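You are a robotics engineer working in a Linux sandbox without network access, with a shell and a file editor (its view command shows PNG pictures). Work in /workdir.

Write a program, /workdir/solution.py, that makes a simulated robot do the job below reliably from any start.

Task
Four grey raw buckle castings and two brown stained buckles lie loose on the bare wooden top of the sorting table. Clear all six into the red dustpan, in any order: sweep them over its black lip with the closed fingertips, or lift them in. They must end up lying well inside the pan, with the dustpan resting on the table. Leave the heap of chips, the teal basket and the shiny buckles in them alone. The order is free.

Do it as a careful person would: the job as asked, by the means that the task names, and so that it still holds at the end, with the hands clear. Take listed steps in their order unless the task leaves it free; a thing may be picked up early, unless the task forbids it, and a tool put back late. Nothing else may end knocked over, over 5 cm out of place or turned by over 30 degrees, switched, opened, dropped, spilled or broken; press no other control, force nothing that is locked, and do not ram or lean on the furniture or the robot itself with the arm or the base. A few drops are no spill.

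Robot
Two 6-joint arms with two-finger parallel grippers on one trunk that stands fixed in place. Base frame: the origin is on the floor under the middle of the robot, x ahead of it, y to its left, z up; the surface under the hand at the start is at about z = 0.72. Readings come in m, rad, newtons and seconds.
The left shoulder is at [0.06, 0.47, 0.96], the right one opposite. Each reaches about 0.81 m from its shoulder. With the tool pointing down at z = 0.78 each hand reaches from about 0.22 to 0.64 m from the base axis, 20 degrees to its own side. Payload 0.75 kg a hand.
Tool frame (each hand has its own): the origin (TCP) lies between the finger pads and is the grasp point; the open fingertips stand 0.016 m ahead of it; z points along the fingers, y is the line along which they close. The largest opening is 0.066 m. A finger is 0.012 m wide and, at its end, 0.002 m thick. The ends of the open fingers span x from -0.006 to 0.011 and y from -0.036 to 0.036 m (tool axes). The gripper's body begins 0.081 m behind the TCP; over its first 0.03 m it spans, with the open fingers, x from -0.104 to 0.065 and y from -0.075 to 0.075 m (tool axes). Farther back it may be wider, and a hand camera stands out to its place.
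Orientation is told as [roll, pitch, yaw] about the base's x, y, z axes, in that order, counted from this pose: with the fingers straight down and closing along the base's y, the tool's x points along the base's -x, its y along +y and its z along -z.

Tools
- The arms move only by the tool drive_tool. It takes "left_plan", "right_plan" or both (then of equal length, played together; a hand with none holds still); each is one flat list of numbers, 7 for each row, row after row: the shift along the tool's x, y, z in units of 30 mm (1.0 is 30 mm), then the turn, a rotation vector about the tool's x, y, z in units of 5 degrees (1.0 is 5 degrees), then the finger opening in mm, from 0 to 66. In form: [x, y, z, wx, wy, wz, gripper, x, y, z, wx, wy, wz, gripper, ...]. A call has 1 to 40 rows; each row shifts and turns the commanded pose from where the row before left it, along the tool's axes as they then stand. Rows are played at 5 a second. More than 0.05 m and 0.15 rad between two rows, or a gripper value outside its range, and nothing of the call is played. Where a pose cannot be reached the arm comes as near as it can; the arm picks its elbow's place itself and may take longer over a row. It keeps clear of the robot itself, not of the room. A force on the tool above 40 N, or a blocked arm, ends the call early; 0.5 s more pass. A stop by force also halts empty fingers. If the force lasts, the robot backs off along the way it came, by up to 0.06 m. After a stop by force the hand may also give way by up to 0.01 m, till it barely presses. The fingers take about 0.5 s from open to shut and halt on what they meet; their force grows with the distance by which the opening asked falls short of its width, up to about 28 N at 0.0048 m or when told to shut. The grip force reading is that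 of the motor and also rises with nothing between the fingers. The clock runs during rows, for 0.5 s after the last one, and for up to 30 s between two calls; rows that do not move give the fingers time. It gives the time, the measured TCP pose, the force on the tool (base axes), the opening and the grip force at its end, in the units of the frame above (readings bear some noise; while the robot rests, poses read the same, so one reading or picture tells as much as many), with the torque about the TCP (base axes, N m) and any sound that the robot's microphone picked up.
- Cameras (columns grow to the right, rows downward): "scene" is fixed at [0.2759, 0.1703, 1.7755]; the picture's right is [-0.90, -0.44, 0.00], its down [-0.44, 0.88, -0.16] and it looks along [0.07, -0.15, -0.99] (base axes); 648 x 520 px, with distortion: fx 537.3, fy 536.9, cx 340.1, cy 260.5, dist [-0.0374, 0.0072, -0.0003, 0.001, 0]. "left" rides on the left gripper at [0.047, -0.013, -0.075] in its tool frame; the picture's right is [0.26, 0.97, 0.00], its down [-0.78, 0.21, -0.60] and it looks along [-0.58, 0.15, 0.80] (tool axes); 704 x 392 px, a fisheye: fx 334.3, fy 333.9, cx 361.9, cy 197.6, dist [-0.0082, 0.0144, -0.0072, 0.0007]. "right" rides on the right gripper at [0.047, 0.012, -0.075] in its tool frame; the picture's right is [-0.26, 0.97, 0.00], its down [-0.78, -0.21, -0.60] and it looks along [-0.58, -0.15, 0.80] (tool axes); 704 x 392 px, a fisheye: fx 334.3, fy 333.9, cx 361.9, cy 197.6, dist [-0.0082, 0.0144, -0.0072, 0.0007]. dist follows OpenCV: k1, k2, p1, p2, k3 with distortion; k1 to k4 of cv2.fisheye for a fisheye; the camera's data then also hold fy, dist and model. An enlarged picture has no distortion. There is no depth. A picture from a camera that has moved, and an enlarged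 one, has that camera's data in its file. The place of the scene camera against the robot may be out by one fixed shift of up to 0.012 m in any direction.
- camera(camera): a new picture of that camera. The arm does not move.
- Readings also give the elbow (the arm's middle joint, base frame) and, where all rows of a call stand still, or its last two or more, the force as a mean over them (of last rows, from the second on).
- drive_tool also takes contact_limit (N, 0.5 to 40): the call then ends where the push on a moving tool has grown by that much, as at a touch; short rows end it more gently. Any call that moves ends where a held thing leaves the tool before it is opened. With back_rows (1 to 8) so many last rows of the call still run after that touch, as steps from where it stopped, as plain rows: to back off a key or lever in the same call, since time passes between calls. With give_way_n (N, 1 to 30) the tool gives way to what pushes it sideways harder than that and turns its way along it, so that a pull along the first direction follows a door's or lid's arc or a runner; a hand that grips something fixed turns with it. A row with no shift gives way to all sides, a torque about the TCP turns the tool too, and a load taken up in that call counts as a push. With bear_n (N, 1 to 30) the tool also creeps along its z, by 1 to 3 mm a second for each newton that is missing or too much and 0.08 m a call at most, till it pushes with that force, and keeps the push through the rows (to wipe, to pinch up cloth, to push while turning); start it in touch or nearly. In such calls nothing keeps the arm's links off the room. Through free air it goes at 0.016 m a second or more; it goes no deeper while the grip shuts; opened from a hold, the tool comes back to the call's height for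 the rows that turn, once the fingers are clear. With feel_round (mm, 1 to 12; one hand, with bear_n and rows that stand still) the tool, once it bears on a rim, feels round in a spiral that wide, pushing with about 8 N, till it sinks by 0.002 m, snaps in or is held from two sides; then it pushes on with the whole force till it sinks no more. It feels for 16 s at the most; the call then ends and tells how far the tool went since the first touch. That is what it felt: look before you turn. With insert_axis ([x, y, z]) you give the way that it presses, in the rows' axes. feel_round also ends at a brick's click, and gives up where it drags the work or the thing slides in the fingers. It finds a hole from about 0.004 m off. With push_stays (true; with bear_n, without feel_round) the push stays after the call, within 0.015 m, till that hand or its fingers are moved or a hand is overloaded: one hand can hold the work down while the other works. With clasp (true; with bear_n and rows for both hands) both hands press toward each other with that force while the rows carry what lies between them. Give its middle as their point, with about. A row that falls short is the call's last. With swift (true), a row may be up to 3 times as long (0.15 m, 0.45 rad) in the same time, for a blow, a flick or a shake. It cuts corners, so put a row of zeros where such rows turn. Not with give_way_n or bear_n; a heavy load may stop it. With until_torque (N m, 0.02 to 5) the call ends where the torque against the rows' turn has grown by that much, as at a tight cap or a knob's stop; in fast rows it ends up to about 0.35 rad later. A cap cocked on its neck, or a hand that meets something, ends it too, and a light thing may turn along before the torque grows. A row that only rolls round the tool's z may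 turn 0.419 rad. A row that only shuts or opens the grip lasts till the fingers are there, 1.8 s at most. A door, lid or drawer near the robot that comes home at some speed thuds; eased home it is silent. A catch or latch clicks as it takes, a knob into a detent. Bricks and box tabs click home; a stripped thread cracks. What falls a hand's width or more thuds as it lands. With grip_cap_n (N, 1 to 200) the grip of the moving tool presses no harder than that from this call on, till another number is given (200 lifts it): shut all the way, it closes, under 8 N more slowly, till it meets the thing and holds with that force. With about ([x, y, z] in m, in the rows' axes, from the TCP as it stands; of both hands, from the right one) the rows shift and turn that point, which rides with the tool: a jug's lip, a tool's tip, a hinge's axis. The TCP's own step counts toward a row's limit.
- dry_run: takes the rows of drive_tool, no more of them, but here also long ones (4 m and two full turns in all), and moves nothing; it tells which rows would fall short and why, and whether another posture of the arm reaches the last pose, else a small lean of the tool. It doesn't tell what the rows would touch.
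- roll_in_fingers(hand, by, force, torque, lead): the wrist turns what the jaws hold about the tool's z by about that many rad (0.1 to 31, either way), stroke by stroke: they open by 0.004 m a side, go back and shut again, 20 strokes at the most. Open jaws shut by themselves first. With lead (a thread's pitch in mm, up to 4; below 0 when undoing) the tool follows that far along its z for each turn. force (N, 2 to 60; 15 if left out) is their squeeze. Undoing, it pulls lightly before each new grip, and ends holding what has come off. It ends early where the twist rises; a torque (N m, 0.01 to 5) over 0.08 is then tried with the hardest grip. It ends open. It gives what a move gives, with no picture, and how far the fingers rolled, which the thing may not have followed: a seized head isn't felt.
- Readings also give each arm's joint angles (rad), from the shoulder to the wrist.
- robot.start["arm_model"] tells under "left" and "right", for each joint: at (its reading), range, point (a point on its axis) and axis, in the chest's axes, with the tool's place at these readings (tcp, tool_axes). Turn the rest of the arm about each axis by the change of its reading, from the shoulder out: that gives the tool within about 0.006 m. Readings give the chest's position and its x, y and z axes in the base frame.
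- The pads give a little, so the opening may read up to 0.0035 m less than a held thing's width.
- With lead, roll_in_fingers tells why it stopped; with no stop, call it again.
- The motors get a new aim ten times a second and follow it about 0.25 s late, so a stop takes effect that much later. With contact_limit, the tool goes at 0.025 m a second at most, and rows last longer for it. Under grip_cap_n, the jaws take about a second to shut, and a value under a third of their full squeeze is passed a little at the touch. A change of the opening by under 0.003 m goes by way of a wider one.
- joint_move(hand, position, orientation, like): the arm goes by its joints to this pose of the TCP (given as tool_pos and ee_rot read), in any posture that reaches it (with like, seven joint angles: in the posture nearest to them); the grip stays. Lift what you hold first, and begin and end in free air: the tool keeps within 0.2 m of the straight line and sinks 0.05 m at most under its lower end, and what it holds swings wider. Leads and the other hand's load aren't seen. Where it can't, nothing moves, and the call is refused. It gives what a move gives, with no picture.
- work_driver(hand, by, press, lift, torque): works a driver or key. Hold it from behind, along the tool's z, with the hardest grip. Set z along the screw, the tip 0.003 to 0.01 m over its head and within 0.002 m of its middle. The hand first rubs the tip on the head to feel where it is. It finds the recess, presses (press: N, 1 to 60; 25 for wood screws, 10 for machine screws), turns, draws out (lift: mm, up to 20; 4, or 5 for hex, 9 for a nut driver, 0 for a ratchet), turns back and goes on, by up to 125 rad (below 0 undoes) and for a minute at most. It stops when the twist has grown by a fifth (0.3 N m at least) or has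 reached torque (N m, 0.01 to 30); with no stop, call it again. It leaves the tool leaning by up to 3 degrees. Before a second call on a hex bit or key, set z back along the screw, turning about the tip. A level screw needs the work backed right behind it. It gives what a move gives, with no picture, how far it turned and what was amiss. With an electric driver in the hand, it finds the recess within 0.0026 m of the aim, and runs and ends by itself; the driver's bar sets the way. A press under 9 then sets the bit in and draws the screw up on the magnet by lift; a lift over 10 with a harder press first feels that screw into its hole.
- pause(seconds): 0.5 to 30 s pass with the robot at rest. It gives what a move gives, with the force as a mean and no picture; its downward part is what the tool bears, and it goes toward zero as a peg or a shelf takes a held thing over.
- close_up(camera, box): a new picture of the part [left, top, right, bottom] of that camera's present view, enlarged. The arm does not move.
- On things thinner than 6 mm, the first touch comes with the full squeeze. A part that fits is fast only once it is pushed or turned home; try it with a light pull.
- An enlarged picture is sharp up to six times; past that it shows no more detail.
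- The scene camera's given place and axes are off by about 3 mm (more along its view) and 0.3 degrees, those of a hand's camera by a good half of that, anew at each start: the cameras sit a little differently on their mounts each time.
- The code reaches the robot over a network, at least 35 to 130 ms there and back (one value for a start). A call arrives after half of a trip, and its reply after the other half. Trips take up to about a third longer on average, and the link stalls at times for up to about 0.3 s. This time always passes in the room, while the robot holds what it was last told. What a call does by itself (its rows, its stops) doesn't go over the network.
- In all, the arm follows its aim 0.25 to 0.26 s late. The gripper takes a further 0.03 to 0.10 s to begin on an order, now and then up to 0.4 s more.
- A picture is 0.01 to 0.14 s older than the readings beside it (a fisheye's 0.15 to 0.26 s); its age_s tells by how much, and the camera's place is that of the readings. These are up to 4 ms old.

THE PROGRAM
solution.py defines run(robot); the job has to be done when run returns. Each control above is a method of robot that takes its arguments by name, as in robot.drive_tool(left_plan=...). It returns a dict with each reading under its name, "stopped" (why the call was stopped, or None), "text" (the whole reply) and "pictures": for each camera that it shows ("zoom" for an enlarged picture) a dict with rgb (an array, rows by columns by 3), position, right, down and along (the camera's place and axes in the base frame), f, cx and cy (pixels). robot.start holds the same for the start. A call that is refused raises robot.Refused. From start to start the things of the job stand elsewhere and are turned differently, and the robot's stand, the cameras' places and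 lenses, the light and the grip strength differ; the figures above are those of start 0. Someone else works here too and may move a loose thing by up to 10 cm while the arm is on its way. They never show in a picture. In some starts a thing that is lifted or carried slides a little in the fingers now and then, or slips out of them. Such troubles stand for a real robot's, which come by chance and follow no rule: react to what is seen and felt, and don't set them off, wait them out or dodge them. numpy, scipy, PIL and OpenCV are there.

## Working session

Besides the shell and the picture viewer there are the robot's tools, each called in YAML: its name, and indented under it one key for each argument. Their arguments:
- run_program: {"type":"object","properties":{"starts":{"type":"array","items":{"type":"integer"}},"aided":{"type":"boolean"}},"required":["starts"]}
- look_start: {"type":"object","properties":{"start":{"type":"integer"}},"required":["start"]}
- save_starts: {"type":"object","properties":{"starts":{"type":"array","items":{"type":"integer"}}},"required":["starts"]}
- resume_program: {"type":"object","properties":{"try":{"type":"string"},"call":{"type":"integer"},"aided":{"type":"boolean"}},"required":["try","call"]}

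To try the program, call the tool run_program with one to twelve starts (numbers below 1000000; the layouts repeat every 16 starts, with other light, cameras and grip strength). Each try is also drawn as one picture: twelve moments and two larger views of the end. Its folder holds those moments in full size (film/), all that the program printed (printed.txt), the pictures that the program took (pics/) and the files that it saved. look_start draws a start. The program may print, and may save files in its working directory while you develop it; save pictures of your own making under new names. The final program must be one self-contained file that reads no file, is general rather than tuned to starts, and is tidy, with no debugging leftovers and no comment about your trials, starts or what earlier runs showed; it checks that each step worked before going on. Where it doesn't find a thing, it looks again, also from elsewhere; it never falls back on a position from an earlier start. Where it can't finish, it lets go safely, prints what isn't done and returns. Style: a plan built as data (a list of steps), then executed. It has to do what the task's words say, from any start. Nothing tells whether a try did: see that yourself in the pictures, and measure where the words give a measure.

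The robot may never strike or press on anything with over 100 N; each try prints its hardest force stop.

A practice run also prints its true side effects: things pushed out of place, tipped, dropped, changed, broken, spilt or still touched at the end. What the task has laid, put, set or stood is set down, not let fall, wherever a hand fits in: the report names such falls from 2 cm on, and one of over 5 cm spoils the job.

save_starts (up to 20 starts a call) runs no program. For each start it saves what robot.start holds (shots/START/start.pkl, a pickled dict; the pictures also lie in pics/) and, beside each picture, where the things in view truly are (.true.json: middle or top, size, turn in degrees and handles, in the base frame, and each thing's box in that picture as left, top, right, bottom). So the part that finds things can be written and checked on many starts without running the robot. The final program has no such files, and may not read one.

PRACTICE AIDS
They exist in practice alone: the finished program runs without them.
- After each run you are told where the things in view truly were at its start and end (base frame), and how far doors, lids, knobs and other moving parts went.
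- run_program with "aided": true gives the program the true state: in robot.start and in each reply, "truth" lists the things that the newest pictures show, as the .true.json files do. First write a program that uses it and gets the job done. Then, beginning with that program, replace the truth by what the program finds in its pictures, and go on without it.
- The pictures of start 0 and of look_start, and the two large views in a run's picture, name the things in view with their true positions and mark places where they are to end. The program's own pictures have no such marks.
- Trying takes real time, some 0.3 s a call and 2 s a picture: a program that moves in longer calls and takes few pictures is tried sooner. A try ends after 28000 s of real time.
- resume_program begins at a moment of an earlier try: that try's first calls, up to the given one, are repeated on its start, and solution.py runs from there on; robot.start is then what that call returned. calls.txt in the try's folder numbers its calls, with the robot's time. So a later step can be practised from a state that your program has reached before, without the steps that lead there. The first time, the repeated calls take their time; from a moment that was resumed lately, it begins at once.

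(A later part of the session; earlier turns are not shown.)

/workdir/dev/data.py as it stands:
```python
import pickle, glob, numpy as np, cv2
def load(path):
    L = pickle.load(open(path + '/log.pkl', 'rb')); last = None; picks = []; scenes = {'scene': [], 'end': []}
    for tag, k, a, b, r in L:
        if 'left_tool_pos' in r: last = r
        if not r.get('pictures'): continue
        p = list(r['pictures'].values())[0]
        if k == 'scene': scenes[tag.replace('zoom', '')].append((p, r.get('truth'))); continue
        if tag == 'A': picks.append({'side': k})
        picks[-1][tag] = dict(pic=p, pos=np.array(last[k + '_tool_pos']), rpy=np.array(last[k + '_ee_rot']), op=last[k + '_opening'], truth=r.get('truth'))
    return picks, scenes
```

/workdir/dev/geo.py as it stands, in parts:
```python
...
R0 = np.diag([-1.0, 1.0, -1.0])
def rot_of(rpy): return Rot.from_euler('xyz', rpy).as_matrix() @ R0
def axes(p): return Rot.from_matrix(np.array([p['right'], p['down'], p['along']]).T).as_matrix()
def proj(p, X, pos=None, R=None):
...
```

View /workdir/view/a.png

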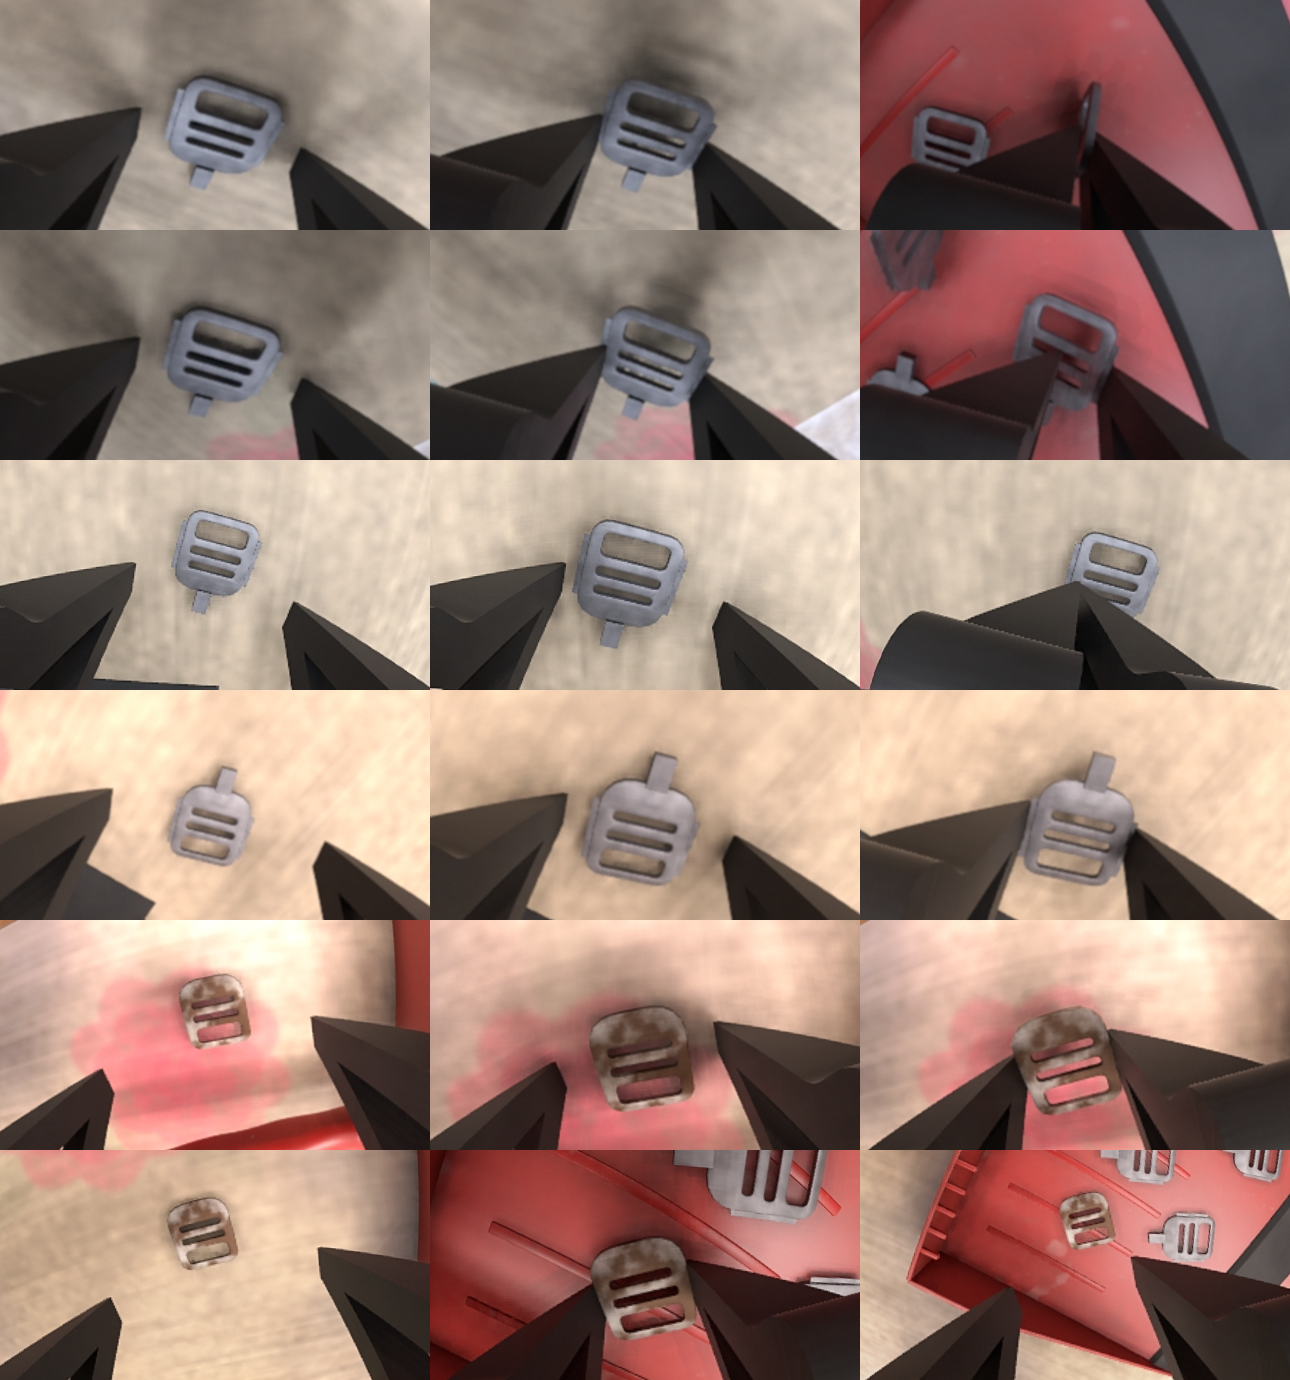

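```bash
cd /workdir; cat > dev/tilt.py <<'EOF'
import sys; sys.path.insert(0, '/workdir/dev')
from geo import *
from data import load
Z = 0.72
class View:
    def __init__(s, p): s.p = p; s.pos = np.array(p['position'], float); s.R = axes(p); s.pos0, s.R0 = s.pos.copy(), s.R.copy()
    def top(s, org, n, res, z=Z):
        gx, gy = np.meshgrid(org[0] + res * np.arange(n[0]), org[1] + res * np.arange(n[1]))
        X = np.stack([gx, gy, np.full_like(gx, z)], -1)
        uv = proj(s.p, X, s.pos, s.R).astype(np.float32)
        h, w = s.p['rgb'].shape[:2]
        ok = (uv[..., 0] > 1) & (uv[..., 0] < w - 2) & (uv[..., 1] > 1) & (uv[..., 1] < h - 2) & ((X - s.pos) @ s.R[:, 2] > 0)
        return cv2.remap(s.p['rgb'], uv[..., 0], uv[..., 1], cv2.INTER_LINEAR), ok
def grain(img, ok, res):
    f = img.astype(np.float32); g = f.mean(2)
    level = np.percentile(g[ok], 70)
    sat = (f.max(2) - f.min(2)) / (f.max(2) + 1)
    bare = ok & (g > 0.5 * level) & (sat < 0.45) & (f[..., 0] > 0.85 * f[..., 1])
    bare = cv2.erode(bare.astype(np.uint8), np.ones((7, 7), np.uint8)).astype(np.float32)
    lg = np.log(g + 10) * bare
    def blur(s): return cv2.GaussianBlur(lg, (0, 0), s / res) / (cv2.GaussianBlur(bare, (0, 0), s / res) + 1e-4)
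    hp = (blur(0.0006) - blur(0.004)) * bare
    return np.clip(hp, -0.04, 0.04), bare > 0
def matches(a, b, centre, reach, res=0.0006, half=18, span=0.15):
    n = int(2 * span / res); org = np.array(centre) - span
    ia, oa = grain(*a.top(org, (n, n), res), res); ib, ob = grain(*b.top(org, (n, n), res), res)
    r = int(reach / res); pa, pb, W = [], [], []
    both = cv2.blur((oa & ob).astype(np.float32), (2 * half + 1,) * 2)
    for v in range(half + r, n - half - r, half):
        for u in range(half + r, n - half - r, half):
            if both[v, u] < 0.97: continue
            t = ia[v - half:v + half + 1, u - half:u + half + 1]
            if t.std() < 0.001: continue
            m = cv2.matchTemplate(ib[v - half - r:v + half + r + 1, u - half - r:u + half + r + 1], t, cv2.TM_CCOEFF_NORMED)
            j, i = np.unravel_index(m.argmax(), m.shape)
            if m[j, i] < 0.55 or not (0 < i < 2 * r and 0 < j < 2 * r): continue
            gr = np.array([m[j, i + 1] - m[j, i - 1], m[j + 1, i] - m[j - 1, i]]) / 2
            xy = (m[j + 1, i + 1] + m[j - 1, i - 1] - m[j + 1, i - 1] - m[j - 1, i + 1]) / 4
            H = -np.array([[m[j, i + 1] + m[j, i - 1] - 2 * m[j, i], xy], [xy, m[j + 1, i] + m[j - 1, i] - 2 * m[j, i]]])
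            if np.linalg.eigvalsh(H)[0] < 1e-3: continue
            d = np.clip(np.linalg.solve(H, gr), -1, 1)
            pa.append(org + res * np.array([u, v])); pb.append(org + res * (np.array([u + i - r, v + j - r]) + d))
            W.append(np.linalg.cholesky(H / (1.03 - m[j, i])).T / res)
    if not pa: return np.zeros((0, 3)), np.zeros((0, 3)), np.zeros((0, 2, 2))
    ray = lambda w, q: (np.c_[q, np.full(len(q), Z)] - w.pos) @ w.R
    return ray(a, np.array(pa)), ray(b, np.array(pb)), np.array(W) * 4
def ground(pos, R, d):
    d = d @ R.T; return (pos + d * ((Z - pos[2]) / d[:, 2])[:, None])[:, :2]
def err(v): return Rot.from_matrix(v.R @ v.R0.T).as_rotvec()
def fit_pair(a, b, centre, sig_a=(1e-4, 1e-4, .001, .06, .06, 1e-3), rel=(.003, .003, .003, .02, .02, .02)):
    for reach in (0.01, 0.005, 0.003):
        da, db, W = matches(a, b, centre, reach)
        if len(da) < 8: return None
        def pose(x):
            Ea = Rot.from_rotvec(x[3:6]).as_matrix(); Eb = Rot.from_rotvec(x[9:12]).as_matrix() @ Ea
            return a.pos0 + x[:3], Ea @ a.R0, b.pos0 + x[:3] + x[6:9], Eb @ b.R0
        def data(x):
            pa, Ra, pb, Rb = pose(x)
            return np.einsum('nij,nj->ni', W, ground(pa, Ra, da) - ground(pb, Rb, db))
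        sig = np.r_[sig_a, rel]
        if reach == 0.01: x = np.zeros(12)
        for c in ((8, 3, 1.5) if reach == 0.01 else (2, 1.5)):
            for it in range(2):
                e = np.linalg.norm(data(x), axis=1); w = 1 / (1 + (e / c) ** 2)
                r = least_squares(lambda x: np.r_[(data(x) * w[:, None]).ravel(), x / sig], x, x_scale=sig, method='lm', max_nfev=60); x = r.x
        a.pos, a.R, b.pos, b.R = pose(x)
    e = np.linalg.norm(data(x), axis=1); cov = np.linalg.inv(r.jac.T @ r.jac)
    return len(da), int((e < 2).sum()), np.median(e), np.degrees(np.sqrt(np.diag(cov)[3:5]))
def fit_to(ref, b, centre, reaches=(0.025, 0.008, 0.003)):
    sig = np.array([.015, .015, .005, .06, .06, .06]); x = np.r_[b.pos - b.pos0, err(b)]
    for reach in reaches:
        da, db, W = matches(ref, b, centre, reach)
        if len(da) < 8: return None
        ga = ground(ref.pos, ref.R, da)
        pose = lambda x: (b.pos0 + x[:3], Rot.from_rotvec(x[3:]).as_matrix() @ b.R0)
        data = lambda x: np.einsum('nij,nj->ni', W, ga - ground(*pose(x), db))
        for c in ((60, 20, 8, 3, 1.5) if reach > 0.02 else (5, 2, 1.5)):
            for it in range(2):
                e = np.linalg.norm(data(x), axis=1); w = 1 / (1 + (e / c) ** 2)
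                x = least_squares(lambda x: np.r_[(data(x) * w[:, None]).ravel(), x / sig], x, x_scale=sig, method='lm', max_nfev=60).x
        b.pos, b.R = pose(x)
    e = np.linalg.norm(data(x), axis=1)
    return len(da), int((e < 2).sum()), round(float(np.median(e)), 2)
if __name__ == '__main__':
    import time
    np.set_printoptions(precision=2)
    for run in sys.argv[1:]:
        P, S = load(run); print(run)
        for pk in P:
            a, b = View(pk['A']['pic']), View(pk['B']['pic']); Rt = rot_of(pk['B']['rpy'])
            c = pk['B']['pos'][:2] - 0.05 * Rt[:2, 0]
            t0 = time.time(); q = fit_pair(a, b, c); t0 = time.time() - t0
            zs = [View(p) for p, _ in S['scene'][1:]]
            ref = min(zs, key=lambda v: np.linalg.norm(proj(v.p, np.r_[c, Z]) - [324, 260]))
            b2 = View(pk['B']['pic']); q2 = fit_to(ref, b2, c)
            cc = View(pk['C']['pic']); cc.pos = cc.pos0 + b.pos - b.pos0; cc.R = b.R @ b.R0.T @ cc.R0; q3 = fit_to(b, cc, c, (0.006, 0.003))
            d = View(pk['D']['pic']); d.pos = d.pos0 + cc.pos - cc.pos0; d.R = cc.R @ cc.R0.T @ d.R0; q4 = fit_to(cc, d, c, (0.006, 0.003))
            Rd = d.R @ d.R0.T @ rot_of(pk['D']['rpy'])
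            print(pk['side'][0], 'A', np.degrees(err(a))[:2], 'B', np.degrees(err(b))[:2], q and (q[0], q[1], round(float(q[2]), 2), q[3]), '| scene', np.degrees(err(b2)), q2 and q2[1], '| C', np.degrees(err(cc))[:2], q3 and q3[1], 'D', np.degrees(err(d))[:2], q4 and q4[1], 'roll %.1f' % np.degrees(Rd[2, 1]), 'op', pk['E']['op'], '%.1fs' % t0)
EOF
python3 dev/tilt.py runs/003_start0 runs/003_start1 runs/003_start3 runs/003_start6 | sed 's/array//; s/  */ /g'
```

```text
runs/003_start0
l A [-1.53 0.98] B [-1.32 0.94] (169, 167, 0.52, ([0.19, 0.16])) | scene [-1.56 1.3 2.45] 24 | C [-1.31 0.94] 161 D [-1.26 0.86] 108 roll -0.8 op 0.0303 0.5s
l A [-1.8 0.48] B [-1.68 0.49] (239, 232, 0.63, ([0.11, 0.07])) | scene [-1.43 0.63 2.79] 25 | C [-1.56 0.5 ] 215 D [-1.45 0.46] 150 roll -1.7 op 0.0304 0.5s
l A [-1.92 0.94] B [-1.79 1.01] (161, 159, 0.5, ([0.19, 0.26])) | scene [-1.65 1.04 2.24] 123 | C [-1.78 1. ] 137 D [-1.74 0.99] 110 roll -1.8 op 0.0302 0.5s
l A [-2.23 1.02] B [-2.14 0.98] (174, 168, 0.56, ([0.2 , 0.24])) | scene [-1.99 0.91 2.16] 77 | C [-2.09 0.88] 150 D [-2.02 0.8 ] 127 roll -1.6 op 0.0279 0.5s
r A [-1.88 -2.03] B [-1.87 -1.96] (183, 181, 0.61, ([0.18, 0.19])) | scene [-1.96 -2.17 -1.52] 198 | C [-1.75 -1.87] 155 D [-1.75 -1.93] 119 roll -2.0 op 0.027 0.5s
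r A [-1.28 -2.34] B [-1.33 -2.16] (125, 123, 0.68, ([0.17, 0.15])) | scene [-1.38 -2.18 -1.07] 155 | C [-1.27 -1.99] 110 D [-1.19 -1.94] 103 roll -1.3 op 0.0271 0.5s
runs/003_start1
l A [ 0.83 -0.13] B [ 0.87 -0.19] (265, 262, 0.58, ([0.11, 0.13])) | scene [ 0.85 -0.13 1.19] 163 | C [ 0.8 -0.15] 248 D [ 0.71 -0.21] 198 roll 0.0 op 0.0305 0.6s
l A [ 1.08 -0.54] B [ 1. -0.56] (154, 148, 0.53, ([0.23, 0.14])) | scene [ 0.77 -0.65 1.2 ] 155 | C [ 0.94 -0.57] 135 D [ 0.9 -0.51] 102 roll 0.9 op 0.0297 0.5s
l A [ 1.41 -0.46] B [ 1.41 -0.57] (197, 191, 0.51, ([0.28, 0.22])) | scene [ 1.26 -0.68 1.64] 219 | C [ 1.39 -0.4 ] 204 D [ 1.17 -0.59] 175 roll 1.7 op 0.0305 0.5s
l A [ 0.75 -0.23] B [ 0.6 -0.51] (109, 104, 0.7, ([0.2 , 0.13])) | scene [ 0.49 -0.21 1.63] 114 | C [ 0.57 -0.48] 118 D [ 0.54 -0.39] 73 roll 0.4 op 0.0278 0.4s
r A [-0.6 0.51] B [-0.42 0.63] (189, 184, 0.68, ([0.2 , 0.23])) | scene [-0.35 0.45 2.71] 127 | C [-0.5 0.48] 158 D [-0.57 0.49] 150 roll 0.0 op 0.0273 0.5s
r A [-0.59 0.41] B [-0.42 0.5 ] (160, 155, 0.61, ([0.15, 0.18])) | scene [-0.41 0.41 2.82] 167 | C [-0.49 0.43] 130 D [-0.53 0.48] 54 roll -0.2 op 0.027 0.5s
runs/003_start3
l A [-0.04 1.21] B [0.11 1.14] (156, 154, 0.56, ([0.08, 0.15])) | scene [0.06 1.14 2.07] 198 | C [0.1 1.13] 167 D [0.2 1.13] 132 roll -1.1 op 0.0304 0.5s
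l A [-0.16 1.2 ] B [-0. 1.16] (159, 151, 0.51, ([0.06, 0.12])) | scene [-0.07 1.19 2.02] 212 | C [-0.11 1.21] 199 D [-0.04 1.17] 150 roll -0.7 op 0.0305 0.4s
l A [0.37 1.38] B [0.48 1.37] (155, 153, 0.49, ([0.19, 0.16])) | scene [0.43 1.39 1.82] 150 | C [0.46 1.4 ] 174 D [0.43 1.4 ] 156 roll -0.4 op 0.0406 0.4s
l A [0.17 1.29] B [0.33 1.24] (105, 100, 0.56, ([0.15, 0.26])) | scene [0.19 1.33 1.79] 66 | C [0.29 1.25] 122 D [0.23 1.25] 105 roll 0.5 op 0.0001 0.4s
r A [-3.15 -1.03] B [-2.99 -0.69] (203, 198, 0.62, ([0.17, 0.17])) | scene [-3.01 -0.95 5.56] 189 | C [-2.88 -0.64] 171 D [-2.82 -0.6 ] 154 roll -2.8 op 0.0272 0.5s
r A [-2.7 -1.51] B [-2.53 -1.08] (159, 157, 0.61, ([0.15, 0.12])) | scene [-2.46 -1.17 6.13] 158 | C [-2.33 -0.89] 131 D [-2.19 -0.8 ] 118 roll -2.3 op 0.0275 0.4s
runs/003_start6
l A [-1.01 1.27] B [-0.9 1.24] (173, 166, 0.63, ([0.08, 0.1 ])) | scene [-1.01 1.22 -1.15] 180 | C [-0.73 1.11] 191 D [-0.7 1.11] 140 roll -0.9 op 0.0303 0.4s
l A [-0.97 1.7 ] B [-0.92 1.73] (211, 207, 0.43, ([0.13, 0.24])) | scene [-0.82 1.57 -1.59] 215 | C [-0.84 1.67] 203 D [-0.79 1.63] 175 roll -1.2 op 0.0304 0.5s
l A [-1.19 1.53] B [-1.26 1.52] (261, 254, 0.5, ([0.07, 0.09])) | scene [-1.39 1.42 -1.5 ] 197 | C [-1.24 1.49] 219 D [-1.16 1.47] 167 roll 0.5 op 0.0306 0.4s
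l A [-1.34 1.38] B [-1.28 1.48] (203, 201, 0.44, ([0.13, 0.1 ])) | scene [-1.23 1.38 -2. ] 151 | C [-1.28 1.48] 197 D [-1.18 1.47] 163 roll -1.3 op 0.0303 0.4s
r A [-0.08 -2.29] B [-0.12 -2.28] (214, 211, 0.59, ([0.14, 0.14])) | scene [-0.21 -2.22 -0.81] 167 | C [-0.09 -2.22] 171 D [-0.06 -2.21] 154 roll 0.1 op 0.0272 0.4s
r A [ 0.16 -2.18] B [ 0.11 -2.14] (158, 156, 0.58, ([0.14, 0.12])) | scene [ 0.22 -2.1 -0.67] 172 | C [ 0.23 -2.08] 113 D [ 0.31 -2.04] 106 roll 0.3 op 0.0271 0.4s
```

```bash
cd /workdir; grep -A12 '0.496 0.181' runs/003_start3/moves.txt | cut -c1-150 | sed 's/  */ /g'; echo; for s in 0 1 3 6; do grep -B2 ' close ' runs/003_start$s/moves.txt | grep -v '^--' | sed 's/\[/ /g; s/\]/ /g; s/,//g' | awk '{printf "%s z=%s ez=%s Fz=%s | ", $3,$7,$11,$19} /close/{print $21}'; echo; done; grep -A28 '0.544 0.213' runs/003_start1/moves.txt | tail -13| cut -c1-130 | sed 's/  */ /g'
```

```text
== raw buckle casting [0.496 0.181] psi -103 lean 0 0
 96.1 l over pos [0.5316 0.1703 0.8803] err_mm [ 1.9 -0.9 4.3] rerr [-0.3 -0.1 0.2] F [-21.0, 13.3, -1.8] op 0.0658 gf 0.0 []
 97.7 l A pos [0.5312 0.1709 0.8239] err_mm [ 1.5 -0.3 7.9] rerr [-0.5 -0.4 0.1] F [3.4, -1.6, 5.1] op 0.0658 gf 0.0 []
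 99.5 l B pos [0.4889 0.1834 0.7713] err_mm [ -5.1 4.1 -16.8] rerr [ 1. 1.4 -0.1] F [20.3, -12.8, -7.1] op 0.0658 gf 0.0 []
 100.8 l C pos [0.4962 0.1774 0.7712] err_mm [-4.5 2.4 -6.6] rerr [ 0.7 1. -0.3] F [0.4, -0.1, -1.2] op 0.0498 gf 0.0 []
 102.3 l near pos [0.5 0.175 0.7566] err_mm [-0. -1.6 6. ] rerr [-0.4 -0.4 -0.2] F [-8.0, 5.9, 5.9] op 0.0498 gf 0.0 []
 103.3 l feel pos [0.4997 0.1752 0.7511] err_mm [-0.3 -1.4 4.5] rerr [-0.2 -0.1 -0.3] F [-15.3, 8.9, 6.0] op 0.0498 gf 0.1 []
 104.3 l feel pos [0.4999 0.1749 0.7464] err_mm [-0.1 -1.7 3.8] rerr [-0.2 -0.2 -0.3] F [-10.1, 6.9, 6.0] op 0.0498 gf 0.0 []
 105.3 l feel pos [0.4998 0.175 0.7414] err_mm [-0.2 -1.6 2.8] rerr [-0.2 -0.1 -0.2] F [-14.1, 10.2, 6.6] op 0.0498 gf 0.1 []
 106.4 l feel pos [0.5011 0.1743 0.7403] err_mm [ 1.1 -2.3 5.7] rerr [-0.3 -0.5 -0.2] F [-4.4, 2.1, 4.9] op 0.0498 gf 0.1 []
 107.3 l ease pos [0.5011 0.1744 0.7401] err_mm [ 1.1 -2.2 1.5] rerr [-0.3 -0.5 -0.2] F [3.5, -1.7, 0.9] op 0.0498 gf 0.0 []
 108.5 l close pos [0.4995 0.1755 0.7401] err_mm [-0.5 -1.1 1.5] rerr [-0. 0.1 -0.3] F [-10.5, 6.9, 2.4] op 0.0001 gf 26.1 []
 109.8 l lift pos [0.4916 0.1806 0.7586] err_mm [ -4. 1.5 -17.4] rerr [ 0.7 1.1 -0. ] F [13.9, -8.4, -9.2] op 0.0001 gf 25.8 []

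feel z=0.737 ez=11.5 Fz=15.1 | ease z=0.7369 ez=7.4 Fz=10.4 | close z=0.7371 ez=7.6 Fz=8.0 | 0.0303
feel z=0.7374 ez=9.9 Fz=13.7 | ease z=0.7374 ez=5.9 Fz=8.7 | close z=0.7372 ez=5.7 Fz=6.2 | 0.0304
feel z=0.7404 ez=8.4 Fz=8.5 | ease z=0.7404 ez=4.4 Fz=4.3 | close z=0.7403 ez=4.3 Fz=4.5 | 0.0302
feel z=0.7412 ez=11.7 Fz=9.4 | ease z=0.7411 ez=7.6 Fz=8.9 | close z=0.741 ez=7.5 Fz=6.5 | 0.0301
feel z=0.7381 ez=13.3 Fz=16.1 | ease z=0.7381 ez=9.3 Fz=12.1 | close z=0.7378 ez=9. Fz=8.9 | 0.027
feel z=0.7379 ez=9.3 Fz=13.2 | ease z=0.7379 ez=5.3 Fz=8.5 | close z=0.738 ez=5.4 Fz=6.5 | 0.0271

feel z=0.7362 ez=8.6 Fz=15.1 | ease z=0.7363 ez=4.7 Fz=5.8 | close z=0.7363 ez=4.7 Fz=3.8 | 0.0305
feel z=0.7367 ez=11.3 Fz=17.0 | ease z=0.7367 ez=7.3 Fz=12.4 | close z=0.7365 ez=7.1 Fz=8.6 | 0.0297
feel z=0.7371 ez=11.5 Fz=16.0 | ease z=0.7371 ez=7.5 Fz=10.4 | close z=0.7369 ez=7.3 Fz=8.9 | 0.0305
feel z=0.7386 ez=15.9 Fz=9.9 | ease z=0.7387 ez=12. Fz=6.4 | close z=0.7389 ez=12.2 Fz=6.0 | 0.03
feel z=0.7363 ez=10.7 Fz=14.6 | ease z=0.7364 ez=6.8 Fz=9.7 | close z=0.7361 ez=6.5 Fz=8.9 | 0.0274
feel z=0.7363 ez=11.7 Fz=15.9 | ease z=0.7363 ez=7.7 Fz=9.5 | close z=0.7362 ez=7.6 Fz=6.0 | 0.0271

feel z=0.7364 ez=10. Fz=19.7 | ease z=0.7364 ez=6. Fz=13.0 | close z=0.7363 ez=5.9 Fz=10.3 | 0.0304
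feel z=0.7364 ez=9.8 Fz=14.8 | ease z=0.7365 ez=5.9 Fz=10.5 | close z=0.7363 ez=5.7 Fz=7.4 | 0.0305
feel z=0.7386 ez=9.4 Fz=11.3 | ease z=0.7386 ez=5.4 Fz=7.7 | close z=0.7388 ez=5.6 Fz=6.2 | 0.0406
feel z=0.7403 ez=5.7 Fz=4.9 | ease z=0.7401 ez=1.5 Fz=0.9 | close z=0.7401 ez=1.5 Fz=2.4 | 0.0001
feel z=0.7382 ez=12.1 Fz=12.1 | ease z=0.7382 ez=8.1 Fz=9.9 | close z=0.7377 ez=7.6 Fz=8.0 | 0.0272
feel z=0.7379 ez=9.1 Fz=13.7 | ease z=0.7379 ez=5.1 Fz=6.3 | close z=0.738 ez=5.2 Fz=2.9 | 0.0275

feel z=0.736 ez=10.6 Fz=18.0 | ease z=0.736 ez=6.6 Fz=12.7 | close z=0.7358 ez=6.4 Fz=9.1 | 0.0303
feel z=0.7363 ez=9.2 Fz=10.5 | ease z=0.7363 ez=5.2 Fz=7.1 | close z=0.7363 ez=5.2 Fz=4.8 | 0.0304
feel z=0.7359 ez=7.9 Fz=10.2 | ease z=0.7358 ez=3.8 Fz=6.2 | close z=0.7356 ez=3.6 Fz=3.9 | 0.0306
feel z=0.7367 ez=7.3 Fz=7.5 | ease z=0.7367 ez=3.3 Fz=4.4 | close z=0.7367 ez=3.3 Fz=4.0 | 0.0303
feel z=0.7367 ez=11.6 Fz=18.9 | ease z=0.7366 ez=7.5 Fz=12.8 | close z=0.7366 ez=7.5 Fz=11.4 | 0.0272
feel z=0.7371 ez=10.9 Fz=25.0 | ease z=0.7371 ez=6.9 Fz=15.3 | close z=0.7366 ez=6.4 Fz=16.0 | 0.0271

 81.3 l in pos [0.3934 0.1396 0.7643] err_mm [ 2.1 64.1 -6.7] rerr [1.3 0.7 0.3] F [13.2, -14.1, -6.3] op 0.0 gf 19.3 sto
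 82.3 l low pos [0.3968 0.137 0.765 ] err_mm [ 5.5 61.5 9. ] rerr [-0. -0.6 0.2] F [2.3, -3.6, 2.9] op 0.0 gf 19.7 []
 84.6 l near pos [0.394 0.0787 0.7482] err_mm [ 8.2 64.8 9.2] rerr [-0.3 -1.1 0.4] F [-12.4, 14.9, 3.7] op 0.0 gf 19.8 
 85.6 l feel pos [0.3929 0.0787 0.7444] err_mm [ 7.1 64.8 9.4] rerr [ 0. -0.9 0.4] F [-7.3, 10.1, 5.6] op 0.0 gf 19.4 [
 86.6 l feel pos [0.3928 0.0787 0.7413] err_mm [ 7. 64.8 10.3] rerr [ 0. -0.9 0.4] F [-8.5, 10.1, 6.6] op 0.0 gf 19.9 [
 87.5 l feel pos [0.3935 0.0776 0.7412] err_mm [ 7.7 63.7 14.2] rerr [-0.3 -1.1 0.4] F [-5.9, 8.7, 10.4] op 0.0 gf 19.1 [
 88.4 l ease pos [0.3936 0.0775 0.7412] err_mm [ 7.8 63.6 10.2] rerr [-0.3 -1.1 0.4] F [-4.3, 5.5, 5.9] op 0.0 gf 19.5 []
 90.2 l open pos [0.3936 0.0773 0.7414] err_mm [ 7.8 63.4 10.4] rerr [-0.2 -1.2 0.4] F [-1.4, 1.9, -0.5] op 0.01 gf 0.0 [
 92.0 l rise pos [0.3948 0.1377 0.8608] err_mm [ 3.5 62.2 -5.2] rerr [0.6 0.1 0.2] F [11.8, -13.4, -4.6] op 0.01 gf 0.0 []
== raw buckle casting [0.677 0.276] psi -22 lean 20 0
 94.2 l over pos [0.6853 0.3723 0.8849] err_mm [-1.5 62.5 9.2] rerr [-0.4 -0.3 0.1] F [-26.3, 3.0, -1.7] op 0.066 gf 0.0 
 95.8 l A pos [0.6904 0.371 0.8286] err_mm [ 3.6 61.2 12.9] rerr [-0.8 -0.7 0.1] F [5.9, -1.7, 4.8] op 0.066 gf 0.1 [
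 98.1 l B pos [0.6734 0.2803 0.7927] err_mm [ 3.4 64.2 9.9] rerr [-0.6 -0.4 0. ] F [-24.5, 8.4, 1.6] op 0.066 gf 0.0 
```

```bash
cd /workdir; cat > dev/shape.py <<'EOF'
from tilt import *
tiles = []
for run, n in [('003_start3', 0), ('003_start6', 1), ('003_start6', 4), ('003_start3', 5)]:
    P, S = load('runs/' + run); pk = P[n]
    a, b = View(pk['A']['pic']), View(pk['B']['pic']); Rt = rot_of(pk['B']['rpy'])
    c = pk['B']['pos'][:2] - 0.05 * Rt[:2, 0]; fit_pair(a, b, c)
    zs = [View(p) for p, _ in S['scene'][1:]]
    z = View(pk['Bzoom']['pic']); z.pos, z.R = b.pos, b.R
    t = min(pk['B']['truth'], key=lambda t: np.linalg.norm(np.array(t['centre'][:2]) - pk['B']['pos'][:2]))
    Rz = Rot.from_euler('z', t['yaw'], degrees=True).as_matrix()
    g = np.stack(np.meshgrid(np.arange(-160, 160), np.arange(-160, 160)), -1) * 0.0002
    X = np.dstack([g, np.full(g.shape[:2], 0.002)]) @ Rz.T + t['centre']
    uv = proj(z.p, X, z.pos, z.R).astype(np.float32)
    im = cv2.remap(z.p['rgb'], uv[..., 0], uv[..., 1], cv2.INTER_LINEAR)[:, :, ::-1].copy()
    for k in range(10, 320, 25): im[k, :6] = im[:6, k] = (255, 0, 0)
    tiles.append(im); print(t['yaw'], b.pos - b.pos0)
top = np.hstack(tiles)
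pans = []
for run in ['003_start6', '003_start3']:
    P, S = load('runs/' + run); v = View(S['scene'][2][0]); pan = [t for t in S['scene'][0][1] if t['name'] == 'dustpan'][0]['centre']
    im, ok = v.top(np.array(pan[:2]) - [0.16, 0.12], (640, 640), 0.0005); im = im[:, :, ::-1].copy()
    for k in range(0, 640, 20): im[k, :6] = im[:6, k] = (255, 0, 0)
    pans.append(im); print(v.pos - pan)
cv2.imwrite('view/a.png', np.vstack([top, np.hstack(pans)]))
EOF
python3 dev/shape.py
```

```text
-13.0 [ 0.0005  0.001  -0.0002]
-108.0 [ 0.0007 -0.0002 -0.0005]
90.0 [ 0.0006 -0.0004 -0.0004]
90.0 [-0.0036  0.      0.    ]
[0.2444 0.1264 0.9434]
[ 0.039  -0.1461  1.3193]
```

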